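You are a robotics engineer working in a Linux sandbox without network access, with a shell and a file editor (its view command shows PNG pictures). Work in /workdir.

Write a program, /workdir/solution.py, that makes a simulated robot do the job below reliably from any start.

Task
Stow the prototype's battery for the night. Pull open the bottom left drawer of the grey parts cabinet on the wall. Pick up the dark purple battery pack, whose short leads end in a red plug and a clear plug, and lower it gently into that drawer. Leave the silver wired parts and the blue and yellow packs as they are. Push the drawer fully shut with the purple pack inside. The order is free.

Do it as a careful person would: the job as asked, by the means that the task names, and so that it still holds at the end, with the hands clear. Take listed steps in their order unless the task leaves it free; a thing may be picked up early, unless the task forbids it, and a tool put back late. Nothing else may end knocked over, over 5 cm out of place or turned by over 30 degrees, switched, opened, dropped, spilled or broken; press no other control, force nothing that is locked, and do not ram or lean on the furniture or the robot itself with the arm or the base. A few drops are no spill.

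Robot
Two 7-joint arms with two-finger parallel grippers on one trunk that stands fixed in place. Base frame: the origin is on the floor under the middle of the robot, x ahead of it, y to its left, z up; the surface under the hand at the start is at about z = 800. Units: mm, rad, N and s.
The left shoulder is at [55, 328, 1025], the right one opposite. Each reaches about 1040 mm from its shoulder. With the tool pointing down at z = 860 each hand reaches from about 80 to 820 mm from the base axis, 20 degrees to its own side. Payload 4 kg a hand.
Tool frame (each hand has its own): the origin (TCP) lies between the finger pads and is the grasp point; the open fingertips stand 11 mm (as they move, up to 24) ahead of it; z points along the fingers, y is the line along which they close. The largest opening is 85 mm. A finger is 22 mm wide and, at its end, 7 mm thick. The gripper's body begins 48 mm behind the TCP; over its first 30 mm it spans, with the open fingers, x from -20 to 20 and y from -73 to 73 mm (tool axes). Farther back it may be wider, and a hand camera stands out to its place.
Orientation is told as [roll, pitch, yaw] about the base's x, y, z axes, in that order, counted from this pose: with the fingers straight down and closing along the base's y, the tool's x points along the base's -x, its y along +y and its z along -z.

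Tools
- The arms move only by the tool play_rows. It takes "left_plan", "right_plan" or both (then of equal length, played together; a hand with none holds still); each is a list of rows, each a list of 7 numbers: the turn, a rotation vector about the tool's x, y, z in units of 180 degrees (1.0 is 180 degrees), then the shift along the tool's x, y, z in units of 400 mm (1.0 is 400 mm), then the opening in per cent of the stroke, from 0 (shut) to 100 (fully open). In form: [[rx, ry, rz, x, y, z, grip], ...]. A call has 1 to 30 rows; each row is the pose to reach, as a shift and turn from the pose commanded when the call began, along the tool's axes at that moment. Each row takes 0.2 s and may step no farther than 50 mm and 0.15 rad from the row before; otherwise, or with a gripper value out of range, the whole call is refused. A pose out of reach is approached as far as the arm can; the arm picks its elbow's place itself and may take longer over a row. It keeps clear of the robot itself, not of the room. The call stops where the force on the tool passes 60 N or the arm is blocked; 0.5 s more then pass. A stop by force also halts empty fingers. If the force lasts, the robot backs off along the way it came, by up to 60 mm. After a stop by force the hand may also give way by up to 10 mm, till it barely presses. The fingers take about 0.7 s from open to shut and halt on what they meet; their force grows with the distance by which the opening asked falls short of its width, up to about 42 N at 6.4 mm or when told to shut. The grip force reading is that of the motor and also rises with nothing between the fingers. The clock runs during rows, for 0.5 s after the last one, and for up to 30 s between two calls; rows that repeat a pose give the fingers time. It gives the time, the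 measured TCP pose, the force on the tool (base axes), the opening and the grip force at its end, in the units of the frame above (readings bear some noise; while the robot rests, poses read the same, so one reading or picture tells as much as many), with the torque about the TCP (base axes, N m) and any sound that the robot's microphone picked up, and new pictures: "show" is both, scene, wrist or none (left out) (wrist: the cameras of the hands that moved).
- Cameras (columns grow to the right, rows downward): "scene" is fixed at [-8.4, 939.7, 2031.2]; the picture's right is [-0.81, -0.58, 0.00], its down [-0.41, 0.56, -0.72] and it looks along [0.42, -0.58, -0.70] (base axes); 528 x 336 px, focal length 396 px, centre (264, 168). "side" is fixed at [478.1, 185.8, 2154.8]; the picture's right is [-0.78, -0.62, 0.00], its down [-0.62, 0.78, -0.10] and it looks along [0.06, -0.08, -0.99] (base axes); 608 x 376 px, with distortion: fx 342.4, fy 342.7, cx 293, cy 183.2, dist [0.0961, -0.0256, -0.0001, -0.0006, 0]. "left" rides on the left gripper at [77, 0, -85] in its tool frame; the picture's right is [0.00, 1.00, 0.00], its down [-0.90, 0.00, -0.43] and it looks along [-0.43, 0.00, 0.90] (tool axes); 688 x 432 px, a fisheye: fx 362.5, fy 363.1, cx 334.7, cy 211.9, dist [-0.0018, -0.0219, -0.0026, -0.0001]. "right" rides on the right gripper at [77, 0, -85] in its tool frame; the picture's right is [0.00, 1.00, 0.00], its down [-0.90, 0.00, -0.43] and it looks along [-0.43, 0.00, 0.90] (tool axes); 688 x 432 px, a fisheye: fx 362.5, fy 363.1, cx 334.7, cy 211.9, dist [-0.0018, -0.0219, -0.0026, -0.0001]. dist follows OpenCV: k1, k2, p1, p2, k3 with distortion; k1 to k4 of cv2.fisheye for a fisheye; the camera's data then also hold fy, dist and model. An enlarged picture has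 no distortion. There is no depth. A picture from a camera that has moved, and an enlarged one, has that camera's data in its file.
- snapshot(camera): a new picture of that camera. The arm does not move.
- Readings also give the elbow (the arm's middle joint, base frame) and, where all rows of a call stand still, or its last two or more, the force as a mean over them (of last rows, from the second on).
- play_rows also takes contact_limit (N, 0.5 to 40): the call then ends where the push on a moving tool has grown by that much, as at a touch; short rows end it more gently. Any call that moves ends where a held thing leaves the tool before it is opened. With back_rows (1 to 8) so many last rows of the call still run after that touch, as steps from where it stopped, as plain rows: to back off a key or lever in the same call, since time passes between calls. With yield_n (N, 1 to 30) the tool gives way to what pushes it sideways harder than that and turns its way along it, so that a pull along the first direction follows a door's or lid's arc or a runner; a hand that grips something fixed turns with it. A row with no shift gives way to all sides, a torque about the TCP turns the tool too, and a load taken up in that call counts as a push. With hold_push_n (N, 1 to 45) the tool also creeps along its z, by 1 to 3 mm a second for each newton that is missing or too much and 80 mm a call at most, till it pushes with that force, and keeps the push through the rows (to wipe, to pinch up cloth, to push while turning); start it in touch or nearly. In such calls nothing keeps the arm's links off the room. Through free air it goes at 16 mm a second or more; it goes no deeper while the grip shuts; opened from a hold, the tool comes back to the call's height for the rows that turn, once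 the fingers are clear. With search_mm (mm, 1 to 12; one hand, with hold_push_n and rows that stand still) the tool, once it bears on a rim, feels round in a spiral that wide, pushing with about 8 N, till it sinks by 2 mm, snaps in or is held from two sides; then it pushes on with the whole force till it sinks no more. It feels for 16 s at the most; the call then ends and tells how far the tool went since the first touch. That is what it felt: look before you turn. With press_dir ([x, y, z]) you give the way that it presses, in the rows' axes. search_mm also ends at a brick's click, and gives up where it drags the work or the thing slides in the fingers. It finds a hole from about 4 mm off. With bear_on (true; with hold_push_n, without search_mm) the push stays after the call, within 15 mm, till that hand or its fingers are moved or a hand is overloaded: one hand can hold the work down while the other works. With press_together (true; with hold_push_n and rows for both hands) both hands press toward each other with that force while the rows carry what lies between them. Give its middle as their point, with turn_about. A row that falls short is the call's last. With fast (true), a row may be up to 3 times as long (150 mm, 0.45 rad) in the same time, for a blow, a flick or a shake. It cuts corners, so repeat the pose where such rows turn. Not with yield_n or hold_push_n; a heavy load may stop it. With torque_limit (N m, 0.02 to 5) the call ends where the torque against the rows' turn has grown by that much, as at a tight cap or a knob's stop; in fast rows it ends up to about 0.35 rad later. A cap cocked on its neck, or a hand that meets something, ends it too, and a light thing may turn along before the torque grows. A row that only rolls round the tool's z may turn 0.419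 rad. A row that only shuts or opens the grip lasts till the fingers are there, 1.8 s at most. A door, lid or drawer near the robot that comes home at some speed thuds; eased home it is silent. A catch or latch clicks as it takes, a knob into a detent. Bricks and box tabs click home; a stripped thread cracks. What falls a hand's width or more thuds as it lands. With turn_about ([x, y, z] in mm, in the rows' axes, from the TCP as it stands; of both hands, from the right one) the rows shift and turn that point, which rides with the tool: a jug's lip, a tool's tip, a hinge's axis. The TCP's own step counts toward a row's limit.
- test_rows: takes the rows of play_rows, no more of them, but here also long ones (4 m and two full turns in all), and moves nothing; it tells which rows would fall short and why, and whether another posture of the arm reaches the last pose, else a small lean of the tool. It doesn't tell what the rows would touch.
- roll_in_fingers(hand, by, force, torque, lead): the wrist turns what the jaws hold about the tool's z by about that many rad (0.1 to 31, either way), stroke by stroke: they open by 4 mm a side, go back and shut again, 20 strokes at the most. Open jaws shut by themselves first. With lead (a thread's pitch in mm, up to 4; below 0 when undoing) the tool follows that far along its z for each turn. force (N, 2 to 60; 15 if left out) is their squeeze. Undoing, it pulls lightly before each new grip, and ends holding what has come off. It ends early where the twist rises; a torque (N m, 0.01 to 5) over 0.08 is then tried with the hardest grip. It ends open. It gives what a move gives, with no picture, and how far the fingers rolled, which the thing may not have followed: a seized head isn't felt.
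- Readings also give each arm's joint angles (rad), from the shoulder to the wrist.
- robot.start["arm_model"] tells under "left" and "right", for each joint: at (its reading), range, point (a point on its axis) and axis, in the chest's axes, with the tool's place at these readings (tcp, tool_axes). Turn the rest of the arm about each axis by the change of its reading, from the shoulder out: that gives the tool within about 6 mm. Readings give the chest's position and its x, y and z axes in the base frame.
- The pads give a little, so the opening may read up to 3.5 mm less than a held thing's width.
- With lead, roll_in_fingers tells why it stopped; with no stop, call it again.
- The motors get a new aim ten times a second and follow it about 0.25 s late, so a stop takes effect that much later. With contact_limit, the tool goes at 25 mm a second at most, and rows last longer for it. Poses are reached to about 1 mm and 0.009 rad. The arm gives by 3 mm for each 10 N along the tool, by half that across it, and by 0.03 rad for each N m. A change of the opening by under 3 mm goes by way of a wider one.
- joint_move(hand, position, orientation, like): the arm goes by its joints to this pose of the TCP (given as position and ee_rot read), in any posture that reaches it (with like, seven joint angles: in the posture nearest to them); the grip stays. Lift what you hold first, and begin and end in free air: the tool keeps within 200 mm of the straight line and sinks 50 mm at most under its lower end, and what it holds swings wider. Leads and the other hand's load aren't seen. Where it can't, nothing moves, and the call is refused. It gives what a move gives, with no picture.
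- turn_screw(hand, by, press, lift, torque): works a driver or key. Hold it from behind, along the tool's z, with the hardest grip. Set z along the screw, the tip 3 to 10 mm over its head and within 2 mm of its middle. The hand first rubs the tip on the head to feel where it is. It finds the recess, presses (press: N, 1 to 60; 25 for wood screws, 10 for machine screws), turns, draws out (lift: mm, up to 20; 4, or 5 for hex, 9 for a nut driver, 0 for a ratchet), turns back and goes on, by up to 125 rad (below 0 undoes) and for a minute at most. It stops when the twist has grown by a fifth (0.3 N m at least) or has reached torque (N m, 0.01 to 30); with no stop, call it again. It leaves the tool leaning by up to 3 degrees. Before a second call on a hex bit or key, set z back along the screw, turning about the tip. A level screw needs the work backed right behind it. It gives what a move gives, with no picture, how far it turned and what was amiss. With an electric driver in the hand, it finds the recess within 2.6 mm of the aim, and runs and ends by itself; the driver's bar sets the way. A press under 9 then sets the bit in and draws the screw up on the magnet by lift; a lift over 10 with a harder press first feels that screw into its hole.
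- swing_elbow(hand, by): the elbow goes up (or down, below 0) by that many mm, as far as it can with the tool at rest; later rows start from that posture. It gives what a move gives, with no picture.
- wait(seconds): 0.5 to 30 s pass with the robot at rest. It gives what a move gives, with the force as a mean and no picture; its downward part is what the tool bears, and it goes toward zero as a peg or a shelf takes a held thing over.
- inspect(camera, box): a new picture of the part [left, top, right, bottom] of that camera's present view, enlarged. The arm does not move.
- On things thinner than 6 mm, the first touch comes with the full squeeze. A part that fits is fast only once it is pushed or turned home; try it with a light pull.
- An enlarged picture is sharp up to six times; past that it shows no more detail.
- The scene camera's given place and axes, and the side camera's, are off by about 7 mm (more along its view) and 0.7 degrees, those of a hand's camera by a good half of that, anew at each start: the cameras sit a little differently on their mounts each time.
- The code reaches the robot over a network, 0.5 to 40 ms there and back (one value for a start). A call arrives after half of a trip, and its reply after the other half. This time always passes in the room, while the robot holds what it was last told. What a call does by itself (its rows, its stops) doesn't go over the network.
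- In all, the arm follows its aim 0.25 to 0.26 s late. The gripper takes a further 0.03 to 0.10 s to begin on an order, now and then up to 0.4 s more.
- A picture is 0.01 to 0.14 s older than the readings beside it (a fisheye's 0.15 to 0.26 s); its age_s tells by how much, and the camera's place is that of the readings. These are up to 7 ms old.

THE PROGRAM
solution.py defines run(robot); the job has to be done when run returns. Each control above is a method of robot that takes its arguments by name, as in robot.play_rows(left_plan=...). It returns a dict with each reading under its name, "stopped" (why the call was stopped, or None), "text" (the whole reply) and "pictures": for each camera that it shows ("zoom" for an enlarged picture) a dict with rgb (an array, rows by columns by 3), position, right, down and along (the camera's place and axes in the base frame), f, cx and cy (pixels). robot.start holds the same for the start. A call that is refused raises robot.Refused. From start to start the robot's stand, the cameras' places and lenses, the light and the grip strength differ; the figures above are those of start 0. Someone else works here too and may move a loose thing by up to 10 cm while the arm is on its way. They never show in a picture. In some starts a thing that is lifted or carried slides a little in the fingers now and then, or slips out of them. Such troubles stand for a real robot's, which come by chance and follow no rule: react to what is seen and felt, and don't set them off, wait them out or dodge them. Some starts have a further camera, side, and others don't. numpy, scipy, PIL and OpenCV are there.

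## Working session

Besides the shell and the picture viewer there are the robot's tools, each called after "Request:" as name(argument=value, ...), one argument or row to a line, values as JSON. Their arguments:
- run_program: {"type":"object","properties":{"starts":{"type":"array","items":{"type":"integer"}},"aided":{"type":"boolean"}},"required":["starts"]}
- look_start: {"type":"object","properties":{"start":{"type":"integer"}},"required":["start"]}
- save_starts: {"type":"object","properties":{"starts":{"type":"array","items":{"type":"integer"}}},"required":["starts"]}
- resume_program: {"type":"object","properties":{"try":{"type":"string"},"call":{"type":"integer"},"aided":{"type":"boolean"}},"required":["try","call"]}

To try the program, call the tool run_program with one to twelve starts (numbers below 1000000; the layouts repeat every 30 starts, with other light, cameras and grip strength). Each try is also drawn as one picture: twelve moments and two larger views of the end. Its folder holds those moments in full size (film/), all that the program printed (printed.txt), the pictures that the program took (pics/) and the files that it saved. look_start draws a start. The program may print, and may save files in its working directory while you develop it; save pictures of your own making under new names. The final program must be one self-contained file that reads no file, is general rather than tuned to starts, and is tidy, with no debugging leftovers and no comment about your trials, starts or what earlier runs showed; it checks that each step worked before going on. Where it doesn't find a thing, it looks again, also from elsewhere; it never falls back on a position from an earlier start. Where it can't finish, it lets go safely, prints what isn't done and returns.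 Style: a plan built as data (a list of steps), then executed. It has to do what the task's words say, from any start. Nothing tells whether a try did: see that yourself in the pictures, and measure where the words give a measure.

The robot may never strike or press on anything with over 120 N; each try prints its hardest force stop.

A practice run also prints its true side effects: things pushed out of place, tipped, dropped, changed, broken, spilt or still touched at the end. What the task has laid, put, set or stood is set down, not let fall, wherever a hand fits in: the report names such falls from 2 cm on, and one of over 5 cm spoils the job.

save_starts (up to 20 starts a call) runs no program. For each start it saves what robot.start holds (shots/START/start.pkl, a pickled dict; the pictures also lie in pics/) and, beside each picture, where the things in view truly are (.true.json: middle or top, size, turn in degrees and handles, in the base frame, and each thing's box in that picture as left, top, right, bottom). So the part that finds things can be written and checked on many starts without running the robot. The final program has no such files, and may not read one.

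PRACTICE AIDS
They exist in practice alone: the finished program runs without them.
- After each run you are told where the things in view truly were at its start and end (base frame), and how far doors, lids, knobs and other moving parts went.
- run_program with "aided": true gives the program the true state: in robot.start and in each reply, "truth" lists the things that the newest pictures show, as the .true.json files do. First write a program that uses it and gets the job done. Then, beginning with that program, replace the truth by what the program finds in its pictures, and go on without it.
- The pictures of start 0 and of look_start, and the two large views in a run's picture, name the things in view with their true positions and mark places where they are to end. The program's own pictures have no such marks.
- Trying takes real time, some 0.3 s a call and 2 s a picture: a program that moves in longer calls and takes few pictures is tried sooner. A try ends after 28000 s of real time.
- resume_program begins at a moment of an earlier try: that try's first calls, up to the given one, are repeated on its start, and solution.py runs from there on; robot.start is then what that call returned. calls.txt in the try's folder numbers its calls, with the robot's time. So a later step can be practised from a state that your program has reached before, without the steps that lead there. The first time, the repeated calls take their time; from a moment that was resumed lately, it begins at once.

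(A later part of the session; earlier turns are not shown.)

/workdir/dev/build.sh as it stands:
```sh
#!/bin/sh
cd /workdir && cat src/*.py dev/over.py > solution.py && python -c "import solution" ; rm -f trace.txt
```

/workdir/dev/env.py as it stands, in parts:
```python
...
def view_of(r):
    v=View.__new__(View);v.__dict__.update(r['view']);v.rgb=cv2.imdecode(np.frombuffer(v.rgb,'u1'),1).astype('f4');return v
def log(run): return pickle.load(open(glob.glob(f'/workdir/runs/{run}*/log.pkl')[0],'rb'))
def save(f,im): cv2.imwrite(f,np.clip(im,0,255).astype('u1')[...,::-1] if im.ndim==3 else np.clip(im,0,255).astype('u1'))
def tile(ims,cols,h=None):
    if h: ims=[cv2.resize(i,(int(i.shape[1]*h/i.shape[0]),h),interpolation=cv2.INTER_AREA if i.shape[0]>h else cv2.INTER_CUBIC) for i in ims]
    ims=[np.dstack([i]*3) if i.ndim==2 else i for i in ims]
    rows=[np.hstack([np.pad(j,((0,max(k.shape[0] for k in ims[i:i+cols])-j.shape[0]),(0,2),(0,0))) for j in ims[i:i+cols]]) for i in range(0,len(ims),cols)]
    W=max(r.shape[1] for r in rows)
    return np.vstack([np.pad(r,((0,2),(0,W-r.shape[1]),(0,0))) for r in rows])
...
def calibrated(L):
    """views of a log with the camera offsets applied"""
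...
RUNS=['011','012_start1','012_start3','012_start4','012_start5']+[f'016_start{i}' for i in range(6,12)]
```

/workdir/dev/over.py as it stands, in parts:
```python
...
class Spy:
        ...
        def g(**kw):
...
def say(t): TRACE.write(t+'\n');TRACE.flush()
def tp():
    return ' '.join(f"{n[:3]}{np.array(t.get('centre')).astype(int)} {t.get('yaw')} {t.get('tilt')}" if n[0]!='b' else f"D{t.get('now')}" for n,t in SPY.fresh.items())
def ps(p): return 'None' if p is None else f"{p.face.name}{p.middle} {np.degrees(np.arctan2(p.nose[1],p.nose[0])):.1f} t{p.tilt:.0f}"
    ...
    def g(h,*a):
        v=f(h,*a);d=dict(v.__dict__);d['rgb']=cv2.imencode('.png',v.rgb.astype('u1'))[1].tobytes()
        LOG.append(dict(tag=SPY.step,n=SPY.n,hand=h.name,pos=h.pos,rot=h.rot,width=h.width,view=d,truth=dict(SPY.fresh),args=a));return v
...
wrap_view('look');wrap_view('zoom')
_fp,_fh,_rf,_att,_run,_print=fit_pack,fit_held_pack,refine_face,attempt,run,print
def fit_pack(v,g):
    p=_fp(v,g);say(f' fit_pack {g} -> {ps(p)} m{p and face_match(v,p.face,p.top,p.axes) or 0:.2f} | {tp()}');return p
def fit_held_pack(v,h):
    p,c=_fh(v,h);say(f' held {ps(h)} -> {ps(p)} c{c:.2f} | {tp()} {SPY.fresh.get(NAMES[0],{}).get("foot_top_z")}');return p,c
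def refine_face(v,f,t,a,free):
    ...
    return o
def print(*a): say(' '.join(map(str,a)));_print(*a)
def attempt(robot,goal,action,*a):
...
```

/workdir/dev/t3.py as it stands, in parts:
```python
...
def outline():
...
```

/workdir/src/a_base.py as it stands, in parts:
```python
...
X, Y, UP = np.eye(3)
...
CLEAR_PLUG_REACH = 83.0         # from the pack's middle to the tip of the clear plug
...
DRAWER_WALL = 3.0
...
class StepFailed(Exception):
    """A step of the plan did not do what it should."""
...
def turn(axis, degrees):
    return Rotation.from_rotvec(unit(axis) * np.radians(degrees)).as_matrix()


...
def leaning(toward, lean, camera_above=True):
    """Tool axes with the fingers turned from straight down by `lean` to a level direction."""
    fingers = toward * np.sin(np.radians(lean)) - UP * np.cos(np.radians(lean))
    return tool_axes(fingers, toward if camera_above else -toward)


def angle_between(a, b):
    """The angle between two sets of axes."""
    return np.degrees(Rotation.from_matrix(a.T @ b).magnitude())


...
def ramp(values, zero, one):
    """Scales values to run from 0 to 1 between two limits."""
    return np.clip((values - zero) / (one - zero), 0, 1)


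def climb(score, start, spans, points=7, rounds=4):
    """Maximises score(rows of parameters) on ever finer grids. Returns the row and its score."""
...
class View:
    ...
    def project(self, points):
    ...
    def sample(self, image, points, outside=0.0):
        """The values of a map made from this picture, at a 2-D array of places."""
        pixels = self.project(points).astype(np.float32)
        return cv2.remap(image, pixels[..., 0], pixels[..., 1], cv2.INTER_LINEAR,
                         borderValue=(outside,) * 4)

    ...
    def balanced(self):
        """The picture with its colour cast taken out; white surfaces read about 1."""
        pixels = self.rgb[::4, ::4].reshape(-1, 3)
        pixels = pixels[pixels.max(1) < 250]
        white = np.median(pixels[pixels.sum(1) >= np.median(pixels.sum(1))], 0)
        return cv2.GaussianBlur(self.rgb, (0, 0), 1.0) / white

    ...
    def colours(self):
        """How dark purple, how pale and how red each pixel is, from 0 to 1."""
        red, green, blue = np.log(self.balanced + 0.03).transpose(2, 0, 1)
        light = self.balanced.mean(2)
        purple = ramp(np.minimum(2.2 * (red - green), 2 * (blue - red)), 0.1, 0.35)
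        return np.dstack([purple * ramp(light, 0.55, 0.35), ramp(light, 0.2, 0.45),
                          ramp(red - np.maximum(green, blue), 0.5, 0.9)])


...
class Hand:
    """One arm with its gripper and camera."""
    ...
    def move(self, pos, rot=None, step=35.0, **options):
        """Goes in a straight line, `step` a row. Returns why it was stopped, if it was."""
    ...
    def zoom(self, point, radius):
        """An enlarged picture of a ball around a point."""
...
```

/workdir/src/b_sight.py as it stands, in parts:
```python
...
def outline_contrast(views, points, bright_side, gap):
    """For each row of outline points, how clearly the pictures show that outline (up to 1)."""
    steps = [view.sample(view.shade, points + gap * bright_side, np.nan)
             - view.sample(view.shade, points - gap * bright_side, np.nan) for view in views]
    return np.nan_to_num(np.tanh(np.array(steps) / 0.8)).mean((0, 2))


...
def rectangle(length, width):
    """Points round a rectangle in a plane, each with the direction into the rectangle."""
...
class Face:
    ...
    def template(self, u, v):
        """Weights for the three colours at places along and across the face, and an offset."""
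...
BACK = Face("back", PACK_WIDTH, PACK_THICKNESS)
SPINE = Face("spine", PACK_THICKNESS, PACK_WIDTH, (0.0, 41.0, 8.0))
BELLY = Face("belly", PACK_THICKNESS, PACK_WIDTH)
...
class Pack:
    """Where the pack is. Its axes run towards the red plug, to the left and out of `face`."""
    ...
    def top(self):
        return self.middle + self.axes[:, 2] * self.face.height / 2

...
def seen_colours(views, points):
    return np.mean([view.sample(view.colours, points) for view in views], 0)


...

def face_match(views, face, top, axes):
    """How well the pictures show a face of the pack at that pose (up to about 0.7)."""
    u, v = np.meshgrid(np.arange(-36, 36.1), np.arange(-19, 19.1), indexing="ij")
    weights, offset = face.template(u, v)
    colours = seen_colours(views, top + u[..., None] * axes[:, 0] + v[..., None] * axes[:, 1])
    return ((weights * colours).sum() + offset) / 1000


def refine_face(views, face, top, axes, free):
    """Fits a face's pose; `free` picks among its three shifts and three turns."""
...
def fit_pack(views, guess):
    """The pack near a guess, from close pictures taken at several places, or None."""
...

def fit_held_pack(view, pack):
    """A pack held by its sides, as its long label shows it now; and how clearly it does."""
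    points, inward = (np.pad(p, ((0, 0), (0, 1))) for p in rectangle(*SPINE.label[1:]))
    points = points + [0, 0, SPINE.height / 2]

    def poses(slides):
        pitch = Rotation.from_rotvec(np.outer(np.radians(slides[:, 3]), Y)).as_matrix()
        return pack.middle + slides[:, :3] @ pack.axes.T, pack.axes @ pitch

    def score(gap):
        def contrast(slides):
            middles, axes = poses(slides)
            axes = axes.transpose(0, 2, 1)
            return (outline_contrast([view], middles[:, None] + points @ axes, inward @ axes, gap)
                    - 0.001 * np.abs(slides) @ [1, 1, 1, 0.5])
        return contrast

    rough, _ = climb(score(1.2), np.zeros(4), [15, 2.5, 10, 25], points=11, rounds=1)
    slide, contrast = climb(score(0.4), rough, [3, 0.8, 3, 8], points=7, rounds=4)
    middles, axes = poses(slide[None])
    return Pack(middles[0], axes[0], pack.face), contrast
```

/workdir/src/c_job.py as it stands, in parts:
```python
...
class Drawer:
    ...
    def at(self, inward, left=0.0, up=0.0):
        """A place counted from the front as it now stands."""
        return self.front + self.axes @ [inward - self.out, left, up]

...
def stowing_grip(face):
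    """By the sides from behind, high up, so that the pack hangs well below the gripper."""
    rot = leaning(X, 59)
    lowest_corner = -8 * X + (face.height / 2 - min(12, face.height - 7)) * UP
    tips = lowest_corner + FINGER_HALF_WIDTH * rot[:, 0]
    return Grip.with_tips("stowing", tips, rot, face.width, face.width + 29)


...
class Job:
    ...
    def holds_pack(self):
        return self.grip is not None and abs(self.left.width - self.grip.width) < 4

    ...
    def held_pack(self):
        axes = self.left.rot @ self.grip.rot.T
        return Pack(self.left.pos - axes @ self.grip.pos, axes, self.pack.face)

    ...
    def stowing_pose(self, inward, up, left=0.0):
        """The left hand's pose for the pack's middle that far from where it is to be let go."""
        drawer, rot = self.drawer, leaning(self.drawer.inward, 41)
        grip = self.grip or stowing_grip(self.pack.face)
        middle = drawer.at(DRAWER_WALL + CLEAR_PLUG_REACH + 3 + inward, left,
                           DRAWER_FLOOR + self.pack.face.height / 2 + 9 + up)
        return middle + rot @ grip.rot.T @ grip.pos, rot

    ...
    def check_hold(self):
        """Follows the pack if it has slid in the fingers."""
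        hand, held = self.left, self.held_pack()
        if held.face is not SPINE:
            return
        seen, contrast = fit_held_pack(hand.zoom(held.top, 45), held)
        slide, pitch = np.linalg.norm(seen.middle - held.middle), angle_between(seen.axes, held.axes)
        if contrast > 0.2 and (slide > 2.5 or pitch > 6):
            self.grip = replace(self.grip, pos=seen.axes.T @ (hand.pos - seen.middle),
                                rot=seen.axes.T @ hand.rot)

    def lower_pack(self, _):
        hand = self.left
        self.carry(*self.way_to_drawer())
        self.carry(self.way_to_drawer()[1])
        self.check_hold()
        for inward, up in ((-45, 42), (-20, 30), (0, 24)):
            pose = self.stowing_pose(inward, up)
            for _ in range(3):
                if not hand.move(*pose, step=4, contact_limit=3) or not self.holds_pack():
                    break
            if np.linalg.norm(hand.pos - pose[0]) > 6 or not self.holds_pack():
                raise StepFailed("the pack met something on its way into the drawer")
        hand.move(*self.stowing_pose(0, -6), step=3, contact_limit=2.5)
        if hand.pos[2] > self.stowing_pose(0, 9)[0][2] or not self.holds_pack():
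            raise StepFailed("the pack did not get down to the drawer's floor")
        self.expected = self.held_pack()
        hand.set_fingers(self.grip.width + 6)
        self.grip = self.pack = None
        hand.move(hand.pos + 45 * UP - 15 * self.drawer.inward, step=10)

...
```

View /workdir/view/a.png

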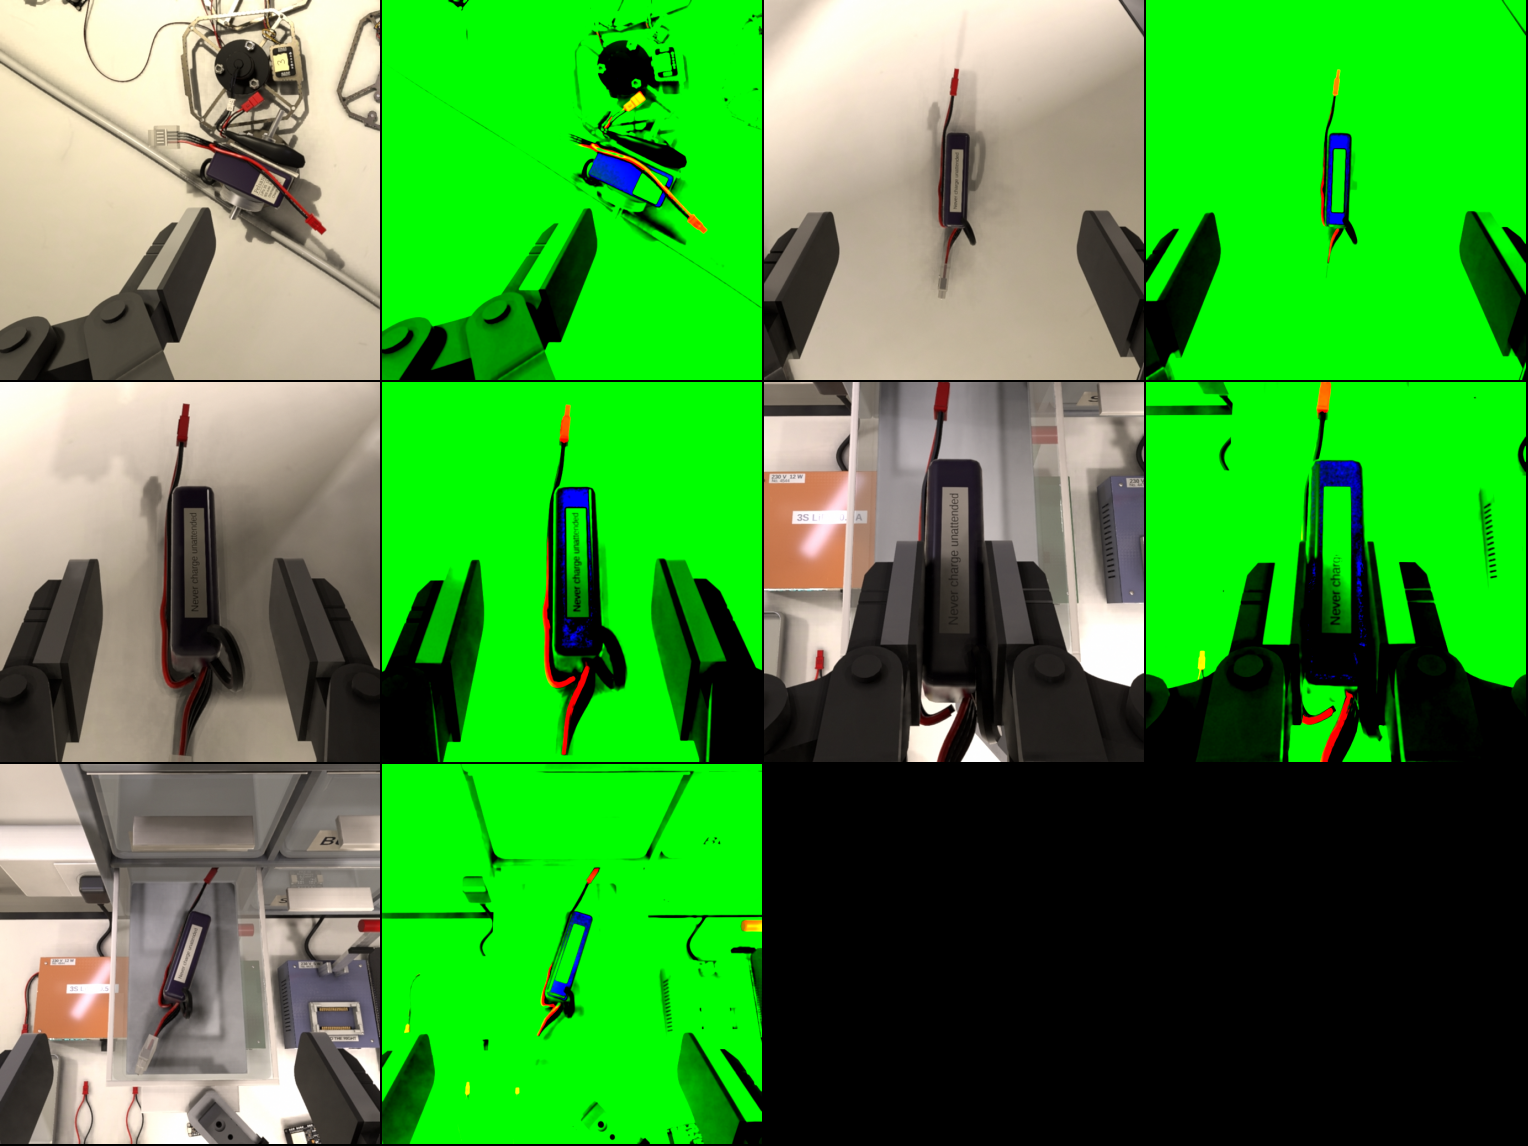

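```bash
cd /workdir && cat > dev/t5.py <<'E'
exec(open('dev/env.py').read())
L=log('018')
for r in L:
    if r['n'] in (34,61,67,94,104):
        v=view_of(r);t=r['truth']['purple battery pack'];print(r['n'],t)
        c=np.array(t['centre'],float);ax=turn(UP,t['yaw']);h=8 if r['n']==34 else 14
        if r['n']==94: ax=ax@turn(Y,18)
        for u in(-27,-25,-10,10,25,27):
          for w in ((0,) if abs(u)>20 else (0,5.5,-5.5)):
            p=c+ax@[u,w,h];px=v.project(p).astype(int)
            a=v.rgb[px[1]-2:px[1]+3,px[0]-2:px[0]+3].reshape(-1,3)
            print('  ',u,w,a.mean(0),a.std(0),v.balanced[px[1],px[0]]*100)
E
python dev/t5.py
```

```text
34 {'name': 'purple battery pack', 'centre': [619.0, 605.0, 843.0], 'size': [63.0, 28.0, 16.0], 'yaw': -88.0, 'tilt': 0, 'foot_top_z': [835.0, 851.0]}
   -27 0 [54.04 42.72 52.6 ] [0.66 0.72 0.8 ] [24.11 20.42 29.38]
   -25 0 [53.56 42.44 52.2 ] [0.9  0.94 0.85] [23.89 20.44 29.36]
   -10 0 [49.12 37.68 49.28] [1.03 0.93 0.87] [22.07 18.21 27.64]
   -10 5.5 [47.08 35.12 47.8 ] [0.8  0.91 0.69] [21.06 16.85 26.86]
   -10 -5.5 [51.92 41.08 51.24] [0.8  1.09 0.95] [23.19 19.64 28.75]
   10 0 [192.52 176.92 146.24] [15.99 16.   15.46] [87.98 87.08 84.45]
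   10 5.5 [155.88 144.8  119.64] [35.84 33.68 29.33] [73.29 73.53 71.11]
   10 -5.5 [198.64 183.52 152.16] [15.01 15.2  14.5 ] [87.78 87.15 84.28]
   25 0 [42.68 33.76 36.84] [29.21 28.45 21.6 ] [16.   12.72 17.94]
   27 0 [24.12 19.2  23.36] [6.43 6.48 6.32] [10.03  8.65 12.31]
61 {'name': 'purple battery pack', 'centre': [350.0, 292.0, 814.0], 'size': [63.0, 28.0, 16.0], 'yaw': -127.0, 'tilt': 90, 'foot_top_z': [800.0, 828.0]}
   -27 0 [24.52 16.48 26.48] [1.55 1.47 1.77] [12.36  8.96 16.19]
   -25 0 [24.4  17.28 26.84] [1.41 1.11 1.51] [12.47  9.71 16.52]
   -10 0 [143.72 131.08 110.4 ] [1.11 0.93 1.1 ] [72.23 71.19 67.41]
   -10 5.5 [90.04 79.92 72.12] [48.93 47.3  37.51] [45.99 44.33 44.65]
   -10 -5.5 [72.36 64.6  59.72] [37.36 36.54 30.28] [34.9  33.71 34.79]
   10 0 [140.04 127.76 107.12] [4.87 4.44 4.  ] [70.99 70.22 66.07]
   10 5.5 [88.16 78.48 70.56] [49.64 48.43 38.31] [44.93 43.26 43.4 ]
   10 -5.5 [57.84 50.92 47.56] [23.51 23.76 18.89] [29.13 27.76 28.71]
   25 0 [27.64 19.16 28.72] [0.97 0.88 0.96] [13.75 10.34 17.37]
   27 0 [27.72 19.04 29.08] [0.6  0.72 0.8 ] [14.05 10.49 17.89]
67 {'name': 'purple battery pack', 'centre': [350.0, 292.0, 814.0], 'size': [63.0, 28.0, 16.0], 'yaw': -127.0, 'tilt': 90, 'foot_top_z': [800.0, 828.0]}
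   -27 0 [10.48  7.2   9.76] [1.81 1.02 1.56] [5.67 4.26 6.24]
   -25 0 [7.84 5.16 7.68] [1.38 1.05 1.29] [3.96 2.78 4.64]
   -10 0 [69.08 61.36 50.64] [1.06 0.97 1.09] [36.67 35.19 32.2 ]
   -10 5.5 [11.28  7.   10.12] [1.04 1.44 1.9 ] [5.96 4.02 6.63]
   -10 -5.5 [28.44 23.6  22.64] [6.22 6.2  4.81] [14.54 12.93 13.57]
   10 0 [93.24 84.88 70.64] [6.72 6.47 5.99] [50.59 49.87 46.11]
   10 5.5 [16.56  9.84 15.24] [2.65 2.31 1.27] [8.44 5.28 9.81]
   10 -5.5 [30.44 24.84 25.52] [6.59 6.67 5.04] [15.36 13.48 15.54]
   25 0 [14.16  7.68 15.64] [0.61 0.79 0.79] [ 7.59  4.52 10.1 ]
   27 0 [16.    9.32 16.44] [1.02 1.16 0.8 ] [ 8.56  5.43 10.45]
94 {'name': 'purple battery pack', 'centre': [785.0, 78.0, 1186.0], 'size': [63.0, 28.0, 16.0], 'yaw': -1.0, 'tilt': 90, 'foot_top_z': [1163.0, 1209.0]}
   -27 0 [16.72 14.   12.88] [2.89 3.01 2.72] [9.92 9.59 8.87]
   -25 0 [25.28 21.84 20.6 ] [0.92 0.97 0.98] [14.91 14.79 14.35]
   -10 0 [63.44 57.52 51.44] [1.24 1.02 1.1 ] [37.85 39.2  36.06]
   -10 5.5 [41.76 37.4  32.48] [10.25 10.05  8.41] [26.19 26.93 24.09]
   -10 -5.5 [12.16 10.96 10.48] [9.72 9.05 8.51] [6.69 6.89 6.78]
   10 0 [136.48 124.44 114.96] [1.33 0.9  1.  ] [81.18 84.67 80.5 ]
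   10 5.5 [106.56  96.8   92.12] [38.95 37.73 32.54] [70.29 73.57 71.66]
   10 -5.5 [93.08 85.48 82.76] [42.95 42.48 41.99] [48.76 50.44 49.75]
   25 0 [33.04 25.4  37.08] [0.96 0.85 0.74] [19.91 17.21 25.95]
   27 0 [33.68 25.68 37.24] [0.88 0.84 0.65] [19.96 17.31 26.  ]
104 {'name': 'purple battery pack', 'centre': [837.0, 74.0, 1086.0], 'size': [63.0, 28.0, 16.0], 'yaw': -19.0, 'tilt': 90, 'foot_top_z': [1072.0, 1100.0]}
   -27 0 [36.32 27.48 42.  ] [9.19 9.56 7.27] [19.07 15.91 26.96]
   -25 0 [31.44 21.92 37.48] [1.33 1.35 1.92] [17.87 14.07 25.47]
   -10 0 [172.48 158.96 148.28] [26.19 24.74 21.62] [102.36 107.41 104.56]
   -10 5.5 [210.04 194.   181.72] [4.8  4.63 4.44] [119.56 125.13 122.92]
   -10 -5.5 [92.24 87.84 87.56] [6.35 6.87 6.81] [53.25 57.72 60.29]
   10 0 [154.24 141.24 134.  ] [44.9  43.28 37.49] [95.14 99.45 98.3 ]
   10 5.5 [187.24 173.08 161.68] [4.19 4.36 4.27] [106.49 111.87 109.28]
   10 -5.5 [101.44  96.68  96.36] [6.6  6.96 7.02] [58.62 63.55 66.3 ]
   25 0 [36.   28.16 39.68] [0.98 1.08 1.12] [20.39 18.32 26.65]
   27 0 [34.6  26.04 39.  ] [1.17 0.77 0.89] [19.62 16.71 26.27]
```

```bash
cd /workdir && cat dev/ev1.py; python - <<'E'
exec(open('dev/env.py').read())
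from collections import Counter
for r in RUNS:
    L=log(r);print(r,dict(Counter(x['tag'] for x in L)))
E
```

```text
exec(open('/workdir/dev/env.py').read())
for run in RUNS:
    vs=calibrated(log(run));t=time.time()
    if 'w' in sys.argv[1]:
        P=find_labels(vs('wall'));t1=time.time()-t
        low=P[P[:,2]<P[:,2].min()+30];g=low[low[:,1].argmax()]
        sl=np.polyfit(P[:,1],P[:,0],1)[0]
        Q=np.array([fit_label(vs('wall'),p,np.eye(3),[12,5,5])[0] for p in low]);s2=np.polyfit(Q[:,1],Q[:,0],1)[0]
        lab,c=fit_label(vs('tab'),g,np.eye(3),[24,12,12])
        print(run,len(P),g,'yaw',np.degrees([sl,s2]).round(2),Q[:,0].mean().round(1),'|',lab-[881,76,1086],round(c,2),fit_tab_height(vs('tab'),lab,np.eye(3)).round(1),round(t1,2),round(time.time()-t,2))
    for tag in('cradle','edge') if 'p' in sys.argv[1] else ():
        v=vs(tag);v=[v[0],v[2],v[4]] if len(v)==5 else v[:3]
        if not v: continue
        k=v[0].r['truth']['purple battery pack'];t=time.time()
        p=fit_pack(v,np.array(k['centre'])+[8,-10,15])
        print('      ',tag,p.face.name,p.middle-k['centre'],round((np.degrees(np.arctan2(p.nose[1],p.nose[0]))-k['yaw']+180)%360-180,1),'tilt',p.tilt.round(1),k['tilt'],'m',face_match(v,p.face,p.top,p.axes).round(2),round(time.time()-t,1))
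011 {'start': 2, 'wall': 2, 'tab': 2, 'survey': 2, 'cradle': 5, 'pregrip': 1, 'held1': 1, 'held1up': 1}
012_start1 {'start': 2, 'wall': 2, 'tab': 2, 'survey': 2, 'cradle': 5, 'pregrip': 1, 'held1': 1, 'held1up': 1, 'held1down': 1, 'edge': 4, 'pregrip2': 1, 'held2': 1, 'held2up': 1}
012_start3 {'start': 2, 'wall': 2, 'tab': 2, 'survey': 2, 'cradle': 5, 'pregrip': 1, 'held1': 1, 'held1up': 1, 'held1down': 1, 'edge': 4, 'pregrip2': 1, 'held2': 1, 'held2up': 1}
012_start4 {'start': 2, 'wall': 2, 'tab': 2, 'survey': 2, 'cradle': 5, 'pregrip': 1, 'held1': 1, 'held1up': 1}
012_start5 {'start': 2, 'wall': 2, 'tab': 2, 'survey': 2, 'cradle': 5, 'pregrip': 1, 'held1': 1, 'held1up': 1, 'held1down': 1, 'edge': 4}
016_start6 {'start': 2, 'wall': 2, 'tab': 2, 'survey': 2, 'cradle': 3, 'pregrip': 1, 'held1': 1, 'held1up': 1, 'held1down': 1, 'edge': 3, 'pregrip2': 1, 'held2': 1, 'held2up': 1, 'held2drawer': 1, 'side': 1, 'insert': 4, 'released': 1, 'stowed': 1, 'shut': 1}
016_start7 {'start': 2, 'wall': 2, 'tab': 2, 'survey': 2, 'cradle': 3, 'pregrip': 1, 'held1': 1, 'held1up': 1, 'held1down': 1, 'edge': 6, 'pregrip2': 2, 'held2': 1, 'held2up': 1, 'held2drawer': 1, 'side': 1, 'insert': 4, 'released': 1, 'stowed': 1, 'shut': 1}
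016_start8 {'start': 2, 'wall': 2, 'tab': 2, 'survey': 2, 'cradle': 3, 'pregrip': 1, 'held1': 1, 'held1up': 1, 'held1down': 1, 'edge': 3, 'pregrip2': 1, 'held2': 1, 'held2up': 1}
016_start9 {'start': 2, 'wall': 2, 'tab': 2, 'survey': 2, 'cradle': 3, 'pregrip': 1, 'held1': 1, 'held1up': 1, 'held1down': 1, 'edge': 3, 'pregrip2': 1, 'held2': 1, 'held2up': 1, 'held2drawer': 1, 'side': 1, 'insert': 4, 'released': 1, 'stowed': 1, 'shut': 1}
016_start10 {'start': 2, 'wall': 2, 'tab': 2, 'survey': 2, 'cradle': 3, 'pregrip': 1, 'held1': 1, 'held1up': 1, 'held1down': 1, 'edge': 3, 'pregrip2': 1, 'held2': 1, 'held2up': 1, 'held2drawer': 1, 'side': 1, 'insert': 4, 'released': 1, 'stowed': 1, 'shut': 1}
016_start11 {'start': 2, 'wall': 2, 'tab': 2, 'survey': 2, 'cradle': 3, 'pregrip': 1, 'held1': 1, 'held1up': 1, 'held1down': 1, 'edge': 6, 'pregrip2': 2, 'held2': 1, 'held2up': 1, 'held2drawer': 1, 'side': 1, 'insert': 4, 'released': 1, 'stowed': 1, 'shut': 1}
```

```bash
cd /workdir && cat > dev/t6.py <<'E'
exec(open('dev/env.py').read())
def sets():
    for run in RUNS:
        vs=calibrated(log(run))
        e=vs('edge')
        if e: yield run,e[:3]
    L=log('018');yield '018',[setr(view_of(r),r) for r in L if r['n'] in (59,61,63)]
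def setr(v,r): v.r=r;return v
ims=[]
for run,vs in sets():
    k=vs[0].r['truth']['purple battery pack']
    if k['tilt']<80: continue
    p=fit_pack(vs,np.array(k['centre'],float))
    if p is None or p.face is not SPINE: print(run,p);continue
    # label fit with free size
    def sc(P):
        out=[]
        for du,dv,dz,yaw,l,w in P:
            pts,inw=(np.pad(a,((0,0),(0,1))) for a in rectangle(l,w));ax=p.axes@turn(UP,yaw+1e-9)
            out.append(outline_contrast(vs,(p.top+p.axes@[du,dv,dz]+pts@ax.T)[None],inw@ax.T,0.4)[0])
        return np.array(out)
    f=optimize.minimize(lambda x:-sc([x])[0],[0,0,0,0,41,8.5],method='Nelder-Mead',options=dict(initial_simplex=np.array([0,0,0,0,41,8.5])+np.vstack([np.zeros(6),np.eye(6)]),xatol=.02))
    print(run,f.x,round(-f.fun,2),'top z',(p.top[2]+f.x[2]).round(1), 'xy err',(p.top+p.axes@f.x[:3]-k['centre'])[:2])
    u,w=np.meshgrid(np.arange(-40,40,.25),np.arange(-14,14,.25),indexing='ij')
    pts=p.top+p.axes@f.x[:3]+u[...,None]*p.axes[:,0]+w[...,None]*p.axes[:,1]
    ims.append(np.mean([v.sample(v.rgb,pts) for v in vs],0)*1.6)
save('view/a.png',tile(ims,12,480))
E
python dev/t6.py
```

```text
012_start1 [ 0.03 -0.16  1.4   0.22 40.59  7.42] 0.77 top z 828.9 xy err [-0.44 -1.41]
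012_start3 [-0.21 -0.14  1.49  0.07 40.58  7.42] 0.83 top z 829.1 xy err [1.69 0.29]
012_start5 [ 0.18  0.19  1.53  0.11 40.74  7.51] 0.81 top z 828.6 xy err [-0.67 -0.68]
016_start6 Pack(middle=array([332.71, 388.56, 806.73]), axes=array([[-0.79,  0.61,  0.  ],
       [-0.61, -0.79,  0.  ],
       [-0.  , -0.  ,  1.  ]]), face=Face(name='back', width=28.0, height=16.0, label=(0.0, 0.0, 0.0)))
016_start7 [-0.29 -0.03  1.42  0.22 40.62  7.39] 0.78 top z 828.5 xy err [-1.4  -0.71]
016_start8 [-0.07 -0.1   1.39  0.3  40.64  7.38] 0.86 top z 828.6 xy err [-0.29 -1.43]
016_start9 [-0.11 -0.01  1.33  0.16 40.45  7.22] 0.88 top z 828.8 xy err [ 0.55 -0.04]
016_start10 [ 0.21 -0.1   1.45  0.23 40.85  7.37] 0.78 top z 828.0 xy err [ 1.26 -0.04]
016_start11 [-0.06 -0.16  1.49  0.17 40.96  7.81] 0.67 top z 827.2 xy err [-2.03  0.19]
018 [-0.08 -0.19  1.51  0.03 40.82  7.54] 0.74 top z 829.1 xy err [ 1.34 -1.18]
```

View /workdir/view/a.png

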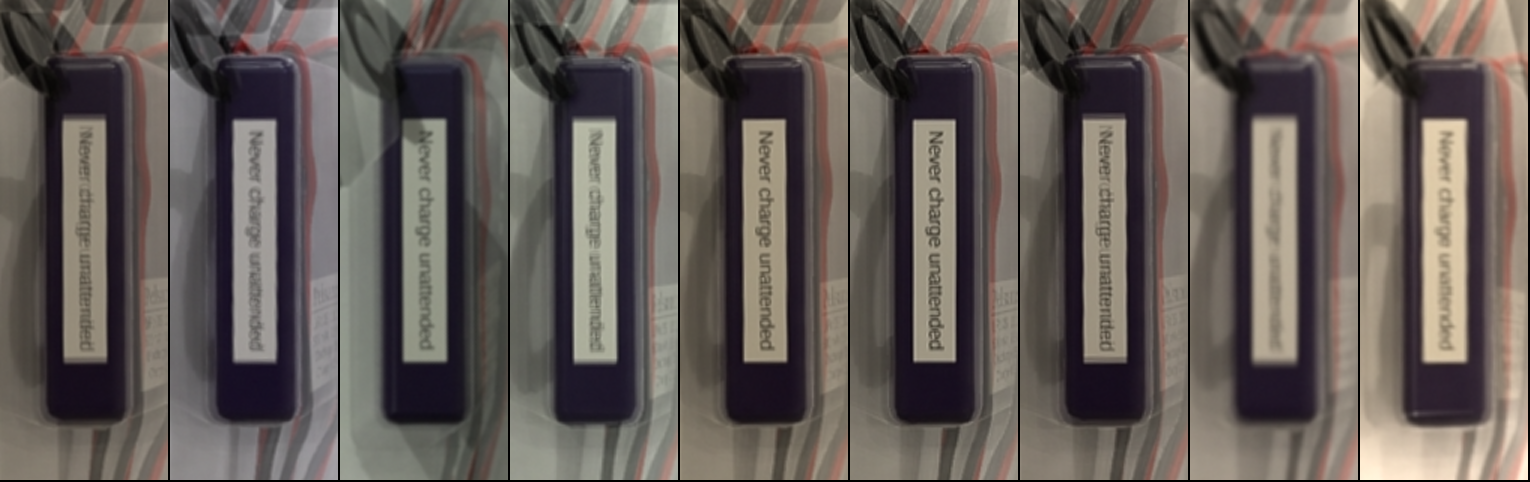

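```bash
cd /workdir && python - <<'E'
p='src/b_sight.py';s=open(p).read()
s=s.replace('(0.0, 41.0, 8.0))','(0.0, 40.2, 7.2))')
open(p,'w').write(s)
p='src/a_base.py';s=open(p).read()
s=s.replace('np.log(self.balanced + 0.03)','np.log(self.balanced + 0.015)')
s=s.replace('ramp(np.minimum(2.2 * (red - green), 2 * (blue - red)), 0.1, 0.35)','ramp(np.minimum(red - green, blue - red + 0.06), 0.05, 0.16)')
open(p,'w').write(s)
E
python dev/ev1.py p; cat > dev/t7.py <<'E'
exec(open('dev/env.py').read())
for run in RUNS:
    vs=calibrated(log(run))
    for tag,big in(('pregrip','cradle'),('pregrip2','edge')):
        for v in vs(tag)[-1:]:
            k=v.r['truth']['purple battery pack'];b=vs(big);b=[b[0],b[2],b[4]] if len(b)==5 else b[-3:]
            p=fit_pack(b,np.array(k['centre'],float))
            top,ax,m=refine_face([v],p.face,p.top,p.axes,[0,1,5])
            print(run,tag,p.face.name,(p.top-k['centre'])[:2],(top-k['centre'])[:2],round(m,2))
E
python dev/t7.py
```

```text
       cradle front [-2.64 -2.78 -1.39] 0.6 tilt 0.0 0 m 0.68 3.4
       cradle front [ 2.09 -1.33 -0.51] 0.8 tilt 0.0 0 m 0.68 3.7
       edge spine [-0.49 -1.54 -0.54] -0.4 tilt 0.0 90 m 0.31 3.7
       cradle front [-0.66  2.07 -0.66] 0.6 tilt 0.0 0 m 0.7 4.0
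       edge spine [1.54 0.27 0.08] -0.7 tilt 0.0 90 m 0.32 3.2
       cradle front [-1.08  2.41 -0.62] 0.6 tilt 0.0 0 m 0.67 4.0
       cradle front [ 1.99 -2.03 -0.27] 0.7 tilt 0.0 0 m 0.66 4.3
       edge spine [-0.89 -0.62 -1.39] -0.4 tilt 0.0 90 m 0.26 4.0
       cradle front [ 2.46 -1.17 -0.1 ] 1.3 tilt 0.0 0 m 0.66 3.7
       edge back [-0.41 -2.43 -3.23] -0.3 tilt 0.0 171 m 0.98 3.2
       cradle front [-0.16 -2.34 -0.66] 1.4 tilt 0.0 0 m 0.65 3.6
       edge spine [-1.52 -1.   -1.04] 0.3 tilt 0.0 90 m 0.24 3.5
       cradle front [ 1.4  -2.3  -1.19] 0.2 tilt 0.0 0 m 0.69 3.7
       edge spine [-0.31 -1.56 -0.87] -0.5 tilt 0.0 90 m 0.31 3.5
       cradle front [-1.44  1.46 -0.19] 0.5 tilt 0.0 0 m 0.68 3.4
       edge spine [ 0.48 -0.11 -0.12] -0.4 tilt 0.0 90 m 0.33 3.9
       cradle front [ 0.15  2.19 -0.75] 0.6 tilt 0.0 0 m 0.7 4.0
       edge spine [ 1.32 -0.14 -1.54] -0.3 tilt 0.0 90 m 0.32 3.8
       cradle front [-0.99 -3.3  -2.22] 0.8 tilt 0.0 0 m 0.67 3.8
       edge spine [-2.04 -0.05 -2.55] -0.7 tilt 0.0 89 m 0.27 3.5
011 pregrip front [-2.66 -2.79] [-1.19 -0.77] 0.42
012_start1 pregrip front [ 2.06 -1.35] [-6.85  0.41] 0.37
012_start1 pregrip2 spine [-0.34 -1.72] [ 0.54 -1.49] 0.27
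012_start3 pregrip front [-0.66  2.07] [-3.84 -1.01] 0.38
012_start3 pregrip2 spine [1.5  0.26] [1.97 0.27] 0.27
012_start4 pregrip front [-1.08  2.41] [-3.62 -0.43] 0.3
012_start5 pregrip front [ 1.94 -1.76] [-8.15  0.45] 0.26
016_start6 pregrip front [ 2.5  -1.24] [-7.89  0.05] 0.4
016_start6 pregrip2 back [-0.38 -2.38] [-0.32 -1.99] 0.69
016_start7 pregrip front [-0.14 -2.35] [-2.08 -0.5 ] 0.36
016_start7 pregrip2 spine [-1.43 -0.99] [-0.99 -0.43] 0.23
016_start8 pregrip front [ 1.29 -2.19] [-3.98 -0.69] 0.34
016_start8 pregrip2 spine [-0.32 -1.56] [ 0.31 -1.78] 0.26
016_start9 pregrip front [-1.38  1.46] [-5.33 -0.64] 0.26
016_start9 pregrip2 spine [ 0.41 -0.22] [1.79 1.05] 0.3
016_start10 pregrip front [0.17 2.22] [-4.32 -0.5 ] 0.35
016_start10 pregrip2 spine [ 1.32 -0.14] [ 1.14 -0.83] 0.26
016_start11 pregrip front [-0.98 -3.3 ] [-1.08 -0.89] 0.29
016_start11 pregrip2 spine [-2.68  0.15] [-1.56 -0.39] 0.15
```

```bash
cd /workdir && cat > dev/t8.py <<'E'
exec(open('dev/env.py').read())
def items():
    for run in RUNS:
        vs=calibrated(log(run))
        for tag in('held2','held2up','held2drawer'):
            for v in vs(tag)[-1:]: yield run,tag,v
    for r in log('018'):
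        if r['n']==94: v=view_of(r);v.r=r;yield '018','x',v
for run,tag,v in items():
    k=v.r['truth']['purple battery pack'];g=stowing_grip(SPINE)
    if abs(v.r['width']-16)>4: continue
    ax=v.r['rot']@g.rot.T;held=Pack(v.r['pos']-ax@g.pos,ax,SPINE);t=time.time()
    seen,c=fit_held_pack(v,held)
    print(run,tag,'nominal err',held.middle-k['centre'],'seen err',seen.middle-k['centre'],'in pack',ax.T@(seen.middle-held.middle),round(angle_between(seen.axes,held.axes),1),round(c,2),round(time.time()-t,1))
E
python dev/t8.py
```

```text
012_start1 held2 nominal err [ 0.34 -0.03  0.26] seen err [-0.67 -2.36  1.08] in pack [2.48 0.56 0.81] 19.6 0.51 0.5
012_start1 held2up nominal err [ 0.54  0.27 -0.34] seen err [-2.37 -4.19 -3.45] in pack [ 5.31  0.29 -3.13] 18.5 0.45 0.5
012_start3 held2 nominal err [1.36 1.08 0.96] seen err [2.41 1.76 3.79] in pack [-1.17  0.42  2.83] 2.1 0.56 0.5
012_start3 held2up nominal err [1.16 1.48 0.56] seen err [1.05 0.35 3.05] in pack [0.98 0.59 2.49] 20.4 0.48 0.5
016_start7 held2 nominal err [1.09 0.31 0.42] seen err [1.14 0.91 3.63] in pack [-0.38 -0.47  3.22] 1.0 0.63 0.5
016_start7 held2up nominal err [0.5  0.8  0.22] seen err [-1.94 -0.3   3.4 ] in pack [ 2.64 -0.45  3.18] 25.4 0.55 0.5
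016_start7 held2drawer nominal err [-0.47  0.28  1.24] seen err [ 0.77 -2.14 -0.52] in pack [ 1.74 -2.41 -1.29] 3.5 0.63 0.6
016_start8 held2 nominal err [ 0.79 -0.15  1.03] seen err [-0.2  -1.83  1.59] in pack [1.94 0.19 0.55] 18.1 0.5 0.5
016_start9 held2 nominal err [0.69 0.03 0.7 ] seen err [ 0.33 -0.35  1.6 ] in pack [ 0.5  -0.08  0.9 ] 20.5 0.57 0.5
016_start9 held2up nominal err [0.92 0.12 0.57] seen err [ 0.55 -0.09  1.66] in pack [ 0.38 -0.19  1.09] 20.6 0.55 0.5
016_start9 held2drawer nominal err [-0.57  0.46  0.74] seen err [-0.08  2.33  2.32] in pack [-0.02  1.87  1.65] 20.9 0.63 0.5
016_start10 held2 nominal err [ 1.01  1.4  -0.18] seen err [2.71 2.33 4.18] in pack [-1.76  0.8   4.36] 2.2 0.58 0.4
016_start10 held2up nominal err [ 0.81  1.1  -0.18] seen err [0.55 0.44 5.3 ] in pack [0.68 0.19 5.48] 25.0 0.51 0.4
016_start10 held2drawer nominal err [-1.51 -0.05  0.97] seen err [1.29 2.29 4.29] in pack [1.64 2.33 4.02] 1.0 0.6 0.5
016_start11 held2 nominal err [1.58 0.78 0.14] seen err [1.23 2.05 5.13] in pack [-0.39 -1.26  4.99] 1.6 0.5 0.5
016_start11 held2up nominal err [0.98 0.71 0.07] seen err [-2.02  0.1   2.94] in pack [ 2.85 -1.13  2.87] 23.2 0.37 0.5
016_start11 held2drawer nominal err [-1.36  0.47  0.15] seen err [-1.92 -2.28  4.5 ] in pack [-1.86 -2.72  3.99] 1.1 0.52 0.5
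018 x nominal err [-1.25  0.11  0.8 ] seen err [1.49 2.03 2.48] in pack [2.09 1.93 2.45] 0.7 0.72 0.4
```

```bash
cd /workdir && python - <<'E'
p='src/b_sight.py';s=open(p).read()
i=s.index('def fit_held_pack')
s=s[:i]+'''def slide_in_hand(view, pack):
    """How far a held pack's long label is from where it should be, and how clearly it shows."""
    def score(gap):
        return lambda slides: label_contrast(
            [view], SPINE, pack.top + slides @ pack.axes.T, pack.axes, gap)

    rough, _ = climb(score(1.2), np.zeros(3), [18, 3, 12], points=13, rounds=1)
    slide, contrast = climb(score(0.4), rough, [3, 0.8, 3])
    return pack.axes @ (slide * [1, 0, 1]), contrast
'''
s=s.replace('''def face_match(views, face, top, axes):
    """How well the pictures show a face of the pack at that pose (up to about 0.7)."""
    u, v = np.meshgrid(np.arange(-36, 36.1), np.arange(-19, 19.1), indexing="ij")
    weights, offset = face.template(u, v)
    colours = seen_colours(views, top + u[..., None] * axes[:, 0] + v[..., None] * axes[:, 1])
    return ((weights * colours).sum() + offset) / 1000
''','''def label_contrast(views, face, tops, axes, gap):
    """For rows of places of a face, how clearly the pictures show its label's outline."""
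    points, inward = (p @ axes[:, :2].T for p in rectangle(*face.label[1:]))
    return outline_contrast(views, tops[:, None] + face.label[0] * axes[:, 0] + points, inward, gap)


def face_match(views, face, top, axes):
    """How well the pictures show a face of the pack at that pose (up to about 1)."""
    u, v = np.meshgrid(np.arange(-36, 36.1), np.arange(-19, 19.1), indexing="ij")
    weights, offset = face.template(u, v)
    colours = seen_colours(views, top + u[..., None] * axes[:, 0] + v[..., None] * axes[:, 1])
    match = ((weights * colours).sum() + offset) / 1000
    if face.label[1] > 0 and match > 0:
        match += min(match, 0.2) * label_contrast(views, face, top[None], axes, 0.8)[0]
    return match
''')
open(p,'w').write(s)

p='src/c_job.py';s=open(p).read()
s=s.replace('''        seen, contrast = fit_held_pack(hand.zoom(held.top, 45), held)
        slide, pitch = np.linalg.norm(seen.middle - held.middle), angle_between(seen.axes, held.axes)
        if contrast > 0.2 and (slide > 2.5 or pitch > 6):
            self.grip = replace(self.grip, pos=seen.axes.T @ (hand.pos - seen.middle),
                                rot=seen.axes.T @ hand.rot)
''','''        slide, contrast = slide_in_hand(hand.zoom(held.top, 45), held)
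        if contrast > 0.25 and np.linalg.norm(slide) > 5:
            self.grip = replace(self.grip, pos=self.grip.pos - held.axes.T @ slide)
''')
s=s.replace('''        drawer, rot = self.drawer, leaning(self.drawer.inward, 41)
        grip = self.grip or stowing_grip(self.pack.face)
        middle = drawer.at(DRAWER_WALL + CLEAR_PLUG_REACH + 3 + inward, left,
''','''        drawer, rot = self.drawer, leaning(turn(UP, -15) @ self.drawer.inward, 41)
        grip = self.grip or stowing_grip(self.pack.face)
        middle = drawer.at(DRAWER_WALL + CLEAR_PLUG_REACH + 1 + inward, left,
''')
s=s.replace('''        hand.move(*self.stowing_pose(0, -6), step=3, contact_limit=2.5)
        if hand.pos[2] > self.stowing_pose(0, 9)[0][2] or not self.holds_pack():
            raise StepFailed("the pack did not get down to the drawer's floor")
        self.expected = self.held_pack()
''','''        touched = hand.move(*self.stowing_pose(0, -12), step=2, contact_limit=2.5)
        if not touched or hand.pos[2] > self.stowing_pose(0, 18)[0][2] or not self.holds_pack():
            raise StepFailed("the pack did not get down to the drawer's floor")
        self.expected = self.held_pack()
        hand.set_fingers(hand.width - 0.7)    # in this light grip it swivels down flat
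        hand.move(hand.pos - 9 * UP, step=1.5, contact_limit=4)
''')
open(p,'w').write(s)

p='dev/over.py';s=open(p).read()
s=s.replace('fit_pack,fit_held_pack,','fit_pack,slide_in_hand,')
s=s.replace('''def fit_held_pack(v,h):
    p,c=_fh(v,h);say(f' held {ps(h)} -> {ps(p)} c{c:.2f}''','''def slide_in_hand(v,h):
    p,c=_fh(v,h);say(f' held {ps(h)} -> slide {p} c{c:.2f}''')
s=s.replace('''def print(*a)''','''_sf=Hand.set_fingers
def set_fingers(h,w):
    if SPY.step=='lower_pack' and PEEK: h.zoom(h.pos,60);say(f' before fingers {w:.1f}: {tp()} {SPY.fresh.get(NAMES[0],{}).get("foot_top_z")}')
    _sf(h,w)
Hand.set_fingers=set_fingers;PEEK=True
def print(*a)''')
open(p,'w').write(s)
s=open('dev/t8.py').read()
s=s[:s.index('    seen,c=')]+'''    sl,c=slide_in_hand(v,held)
    print(run,tag,'nominal err',held.middle-k['centre'],'in pack',ax.T@sl,round(c,2),round(time.time()-t,1))
'''
open('dev/t8.py','w').write(s)
E
python dev/t8.py; python dev/ev1.py p
```

```text
012_start1 held2 nominal err [ 0.34 -0.03  0.26] in pack [ 0.1  -0.    2.57] 0.54 0.1
012_start1 held2up nominal err [ 0.54  0.27 -0.34] in pack [ 0.74 -0.    2.42] 0.48 0.1
012_start3 held2 nominal err [1.36 1.08 0.96] in pack [ 0.27 -0.    0.79] 0.55 0.1
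012_start3 held2up nominal err [1.16 1.48 0.56] in pack [-0.03 -0.    0.97] 0.47 0.1
016_start7 held2 nominal err [1.09 0.31 0.42] in pack [0.3  0.   2.23] 0.63 0.1
016_start7 held2up nominal err [0.5  0.8  0.22] in pack [ 1.3  -0.    1.17] 0.55 0.1
016_start7 held2drawer nominal err [-0.47  0.28  1.24] in pack [-0.43  0.    1.93] 0.65 0.1
016_start8 held2 nominal err [ 0.79 -0.15  1.03] in pack [ 0.84 -0.    0.69] 0.57 0.1
016_start9 held2 nominal err [0.69 0.03 0.7 ] in pack [-0.66 -0.    0.55] 0.61 0.1
016_start9 held2up nominal err [0.92 0.12 0.57] in pack [ 3.38 -0.   -5.59] 0.49 0.1
016_start9 held2drawer nominal err [-0.57  0.46  0.74] in pack [-0.94 -0.    0.81] 0.64 0.1
016_start10 held2 nominal err [ 1.01  1.4  -0.18] in pack [-0.34  0.    2.34] 0.58 0.1
016_start10 held2up nominal err [ 0.81  1.1  -0.18] in pack [-0.14  0.    2.38] 0.49 0.1
016_start10 held2drawer nominal err [-1.51 -0.05  0.97] in pack [2.24 0.   3.18] 0.61 0.1
016_start11 held2 nominal err [1.58 0.78 0.14] in pack [0.76 0.   3.24] 0.51 0.1
016_start11 held2up nominal err [0.98 0.71 0.07] in pack [1.16 0.   2.68] 0.39 0.1
016_start11 held2drawer nominal err [-1.36  0.47  0.15] in pack [-1.18  0.    3.11] 0.52 0.1
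018 x nominal err [-1.25  0.11  0.8 ] in pack [2.46 0.   1.9 ] 0.73 0.1
       cradle front [-2.25 -2.71 -0.84] -0.3 tilt 0.0 0 m 0.81 3.8
       cradle front [ 2.55 -1.34 -0.16] -0.3 tilt 0.0 0 m 0.81 4.5
       edge spine [-0.45 -1.46 -0.05] -0.3 tilt 0.0 90 m 0.47 4.1
       cradle front [-0.62  2.11  0.02] 0.7 tilt 0.0 0 m 0.83 5.1
       edge spine [1.59 0.26 0.34] -0.6 tilt 0.0 90 m 0.49 4.3
       cradle front [-0.68  2.38 -0.03] -0.2 tilt 0.0 0 m 0.81 4.1
       cradle front [ 2.01 -1.86  0.52] 0.7 tilt 0.0 0 m 0.8 4.1
       edge spine [-0.67 -0.6  -0.4 ] -0.6 tilt 0.0 90 m 0.43 3.4
       cradle front [ 2.66 -1.2   0.63] 0.7 tilt 0.0 0 m 0.79 3.4
       edge back [-0.41 -2.43 -3.23] -0.3 tilt 0.0 171 m 0.98 3.4
       cradle front [ 0.1  -2.32 -0.71] 1.9 tilt 0.0 0 m 0.77 3.2
       edge spine [-1.41 -0.79 -0.54] 0.5 tilt 0.0 90 m 0.41 3.2
       cradle front [ 1.6  -2.29 -0.61] 0.1 tilt 0.0 0 m 0.83 3.3
       edge spine [-0.3  -1.53 -0.4 ] -0.5 tilt 0.0 90 m 0.49 3.2
       cradle front [-1.33  1.37  0.38] 0.8 tilt 0.0 0 m 0.82 3.0
       edge spine [ 0.49 -0.11  0.06] -0.4 tilt 0.0 90 m 0.51 3.4
       cradle front [0.12 2.43 0.08] 0.7 tilt 0.0 0 m 0.82 3.2
       edge spine [ 1.38 -0.02 -0.84] -0.3 tilt 0.0 90 m 0.49 3.3
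       cradle front [-0.65 -3.26 -1.85] -0.1 tilt 0.0 0 m 0.81 2.6
       edge spine [-2.08  0.05 -1.9 ] -0.7 tilt 0.0 89 m 0.41 3.0
```

```bash
cd /workdir && dev/build.sh; cat > dev/sum.sh <<'E'
#!/bin/sh
# short summary of traces
for d in "$@"; do echo "#### $d"; grep -v '^      \[\|^== \|joint_move left\|joint_move right' $d/trace.txt | sed 's/ red\[[^]]*\] [-0-9.]* [0-9]*//; s/  */ /g' | cut -c1-170; done
E
chmod +x dev/sum.sh
```

```text
(no output)
```

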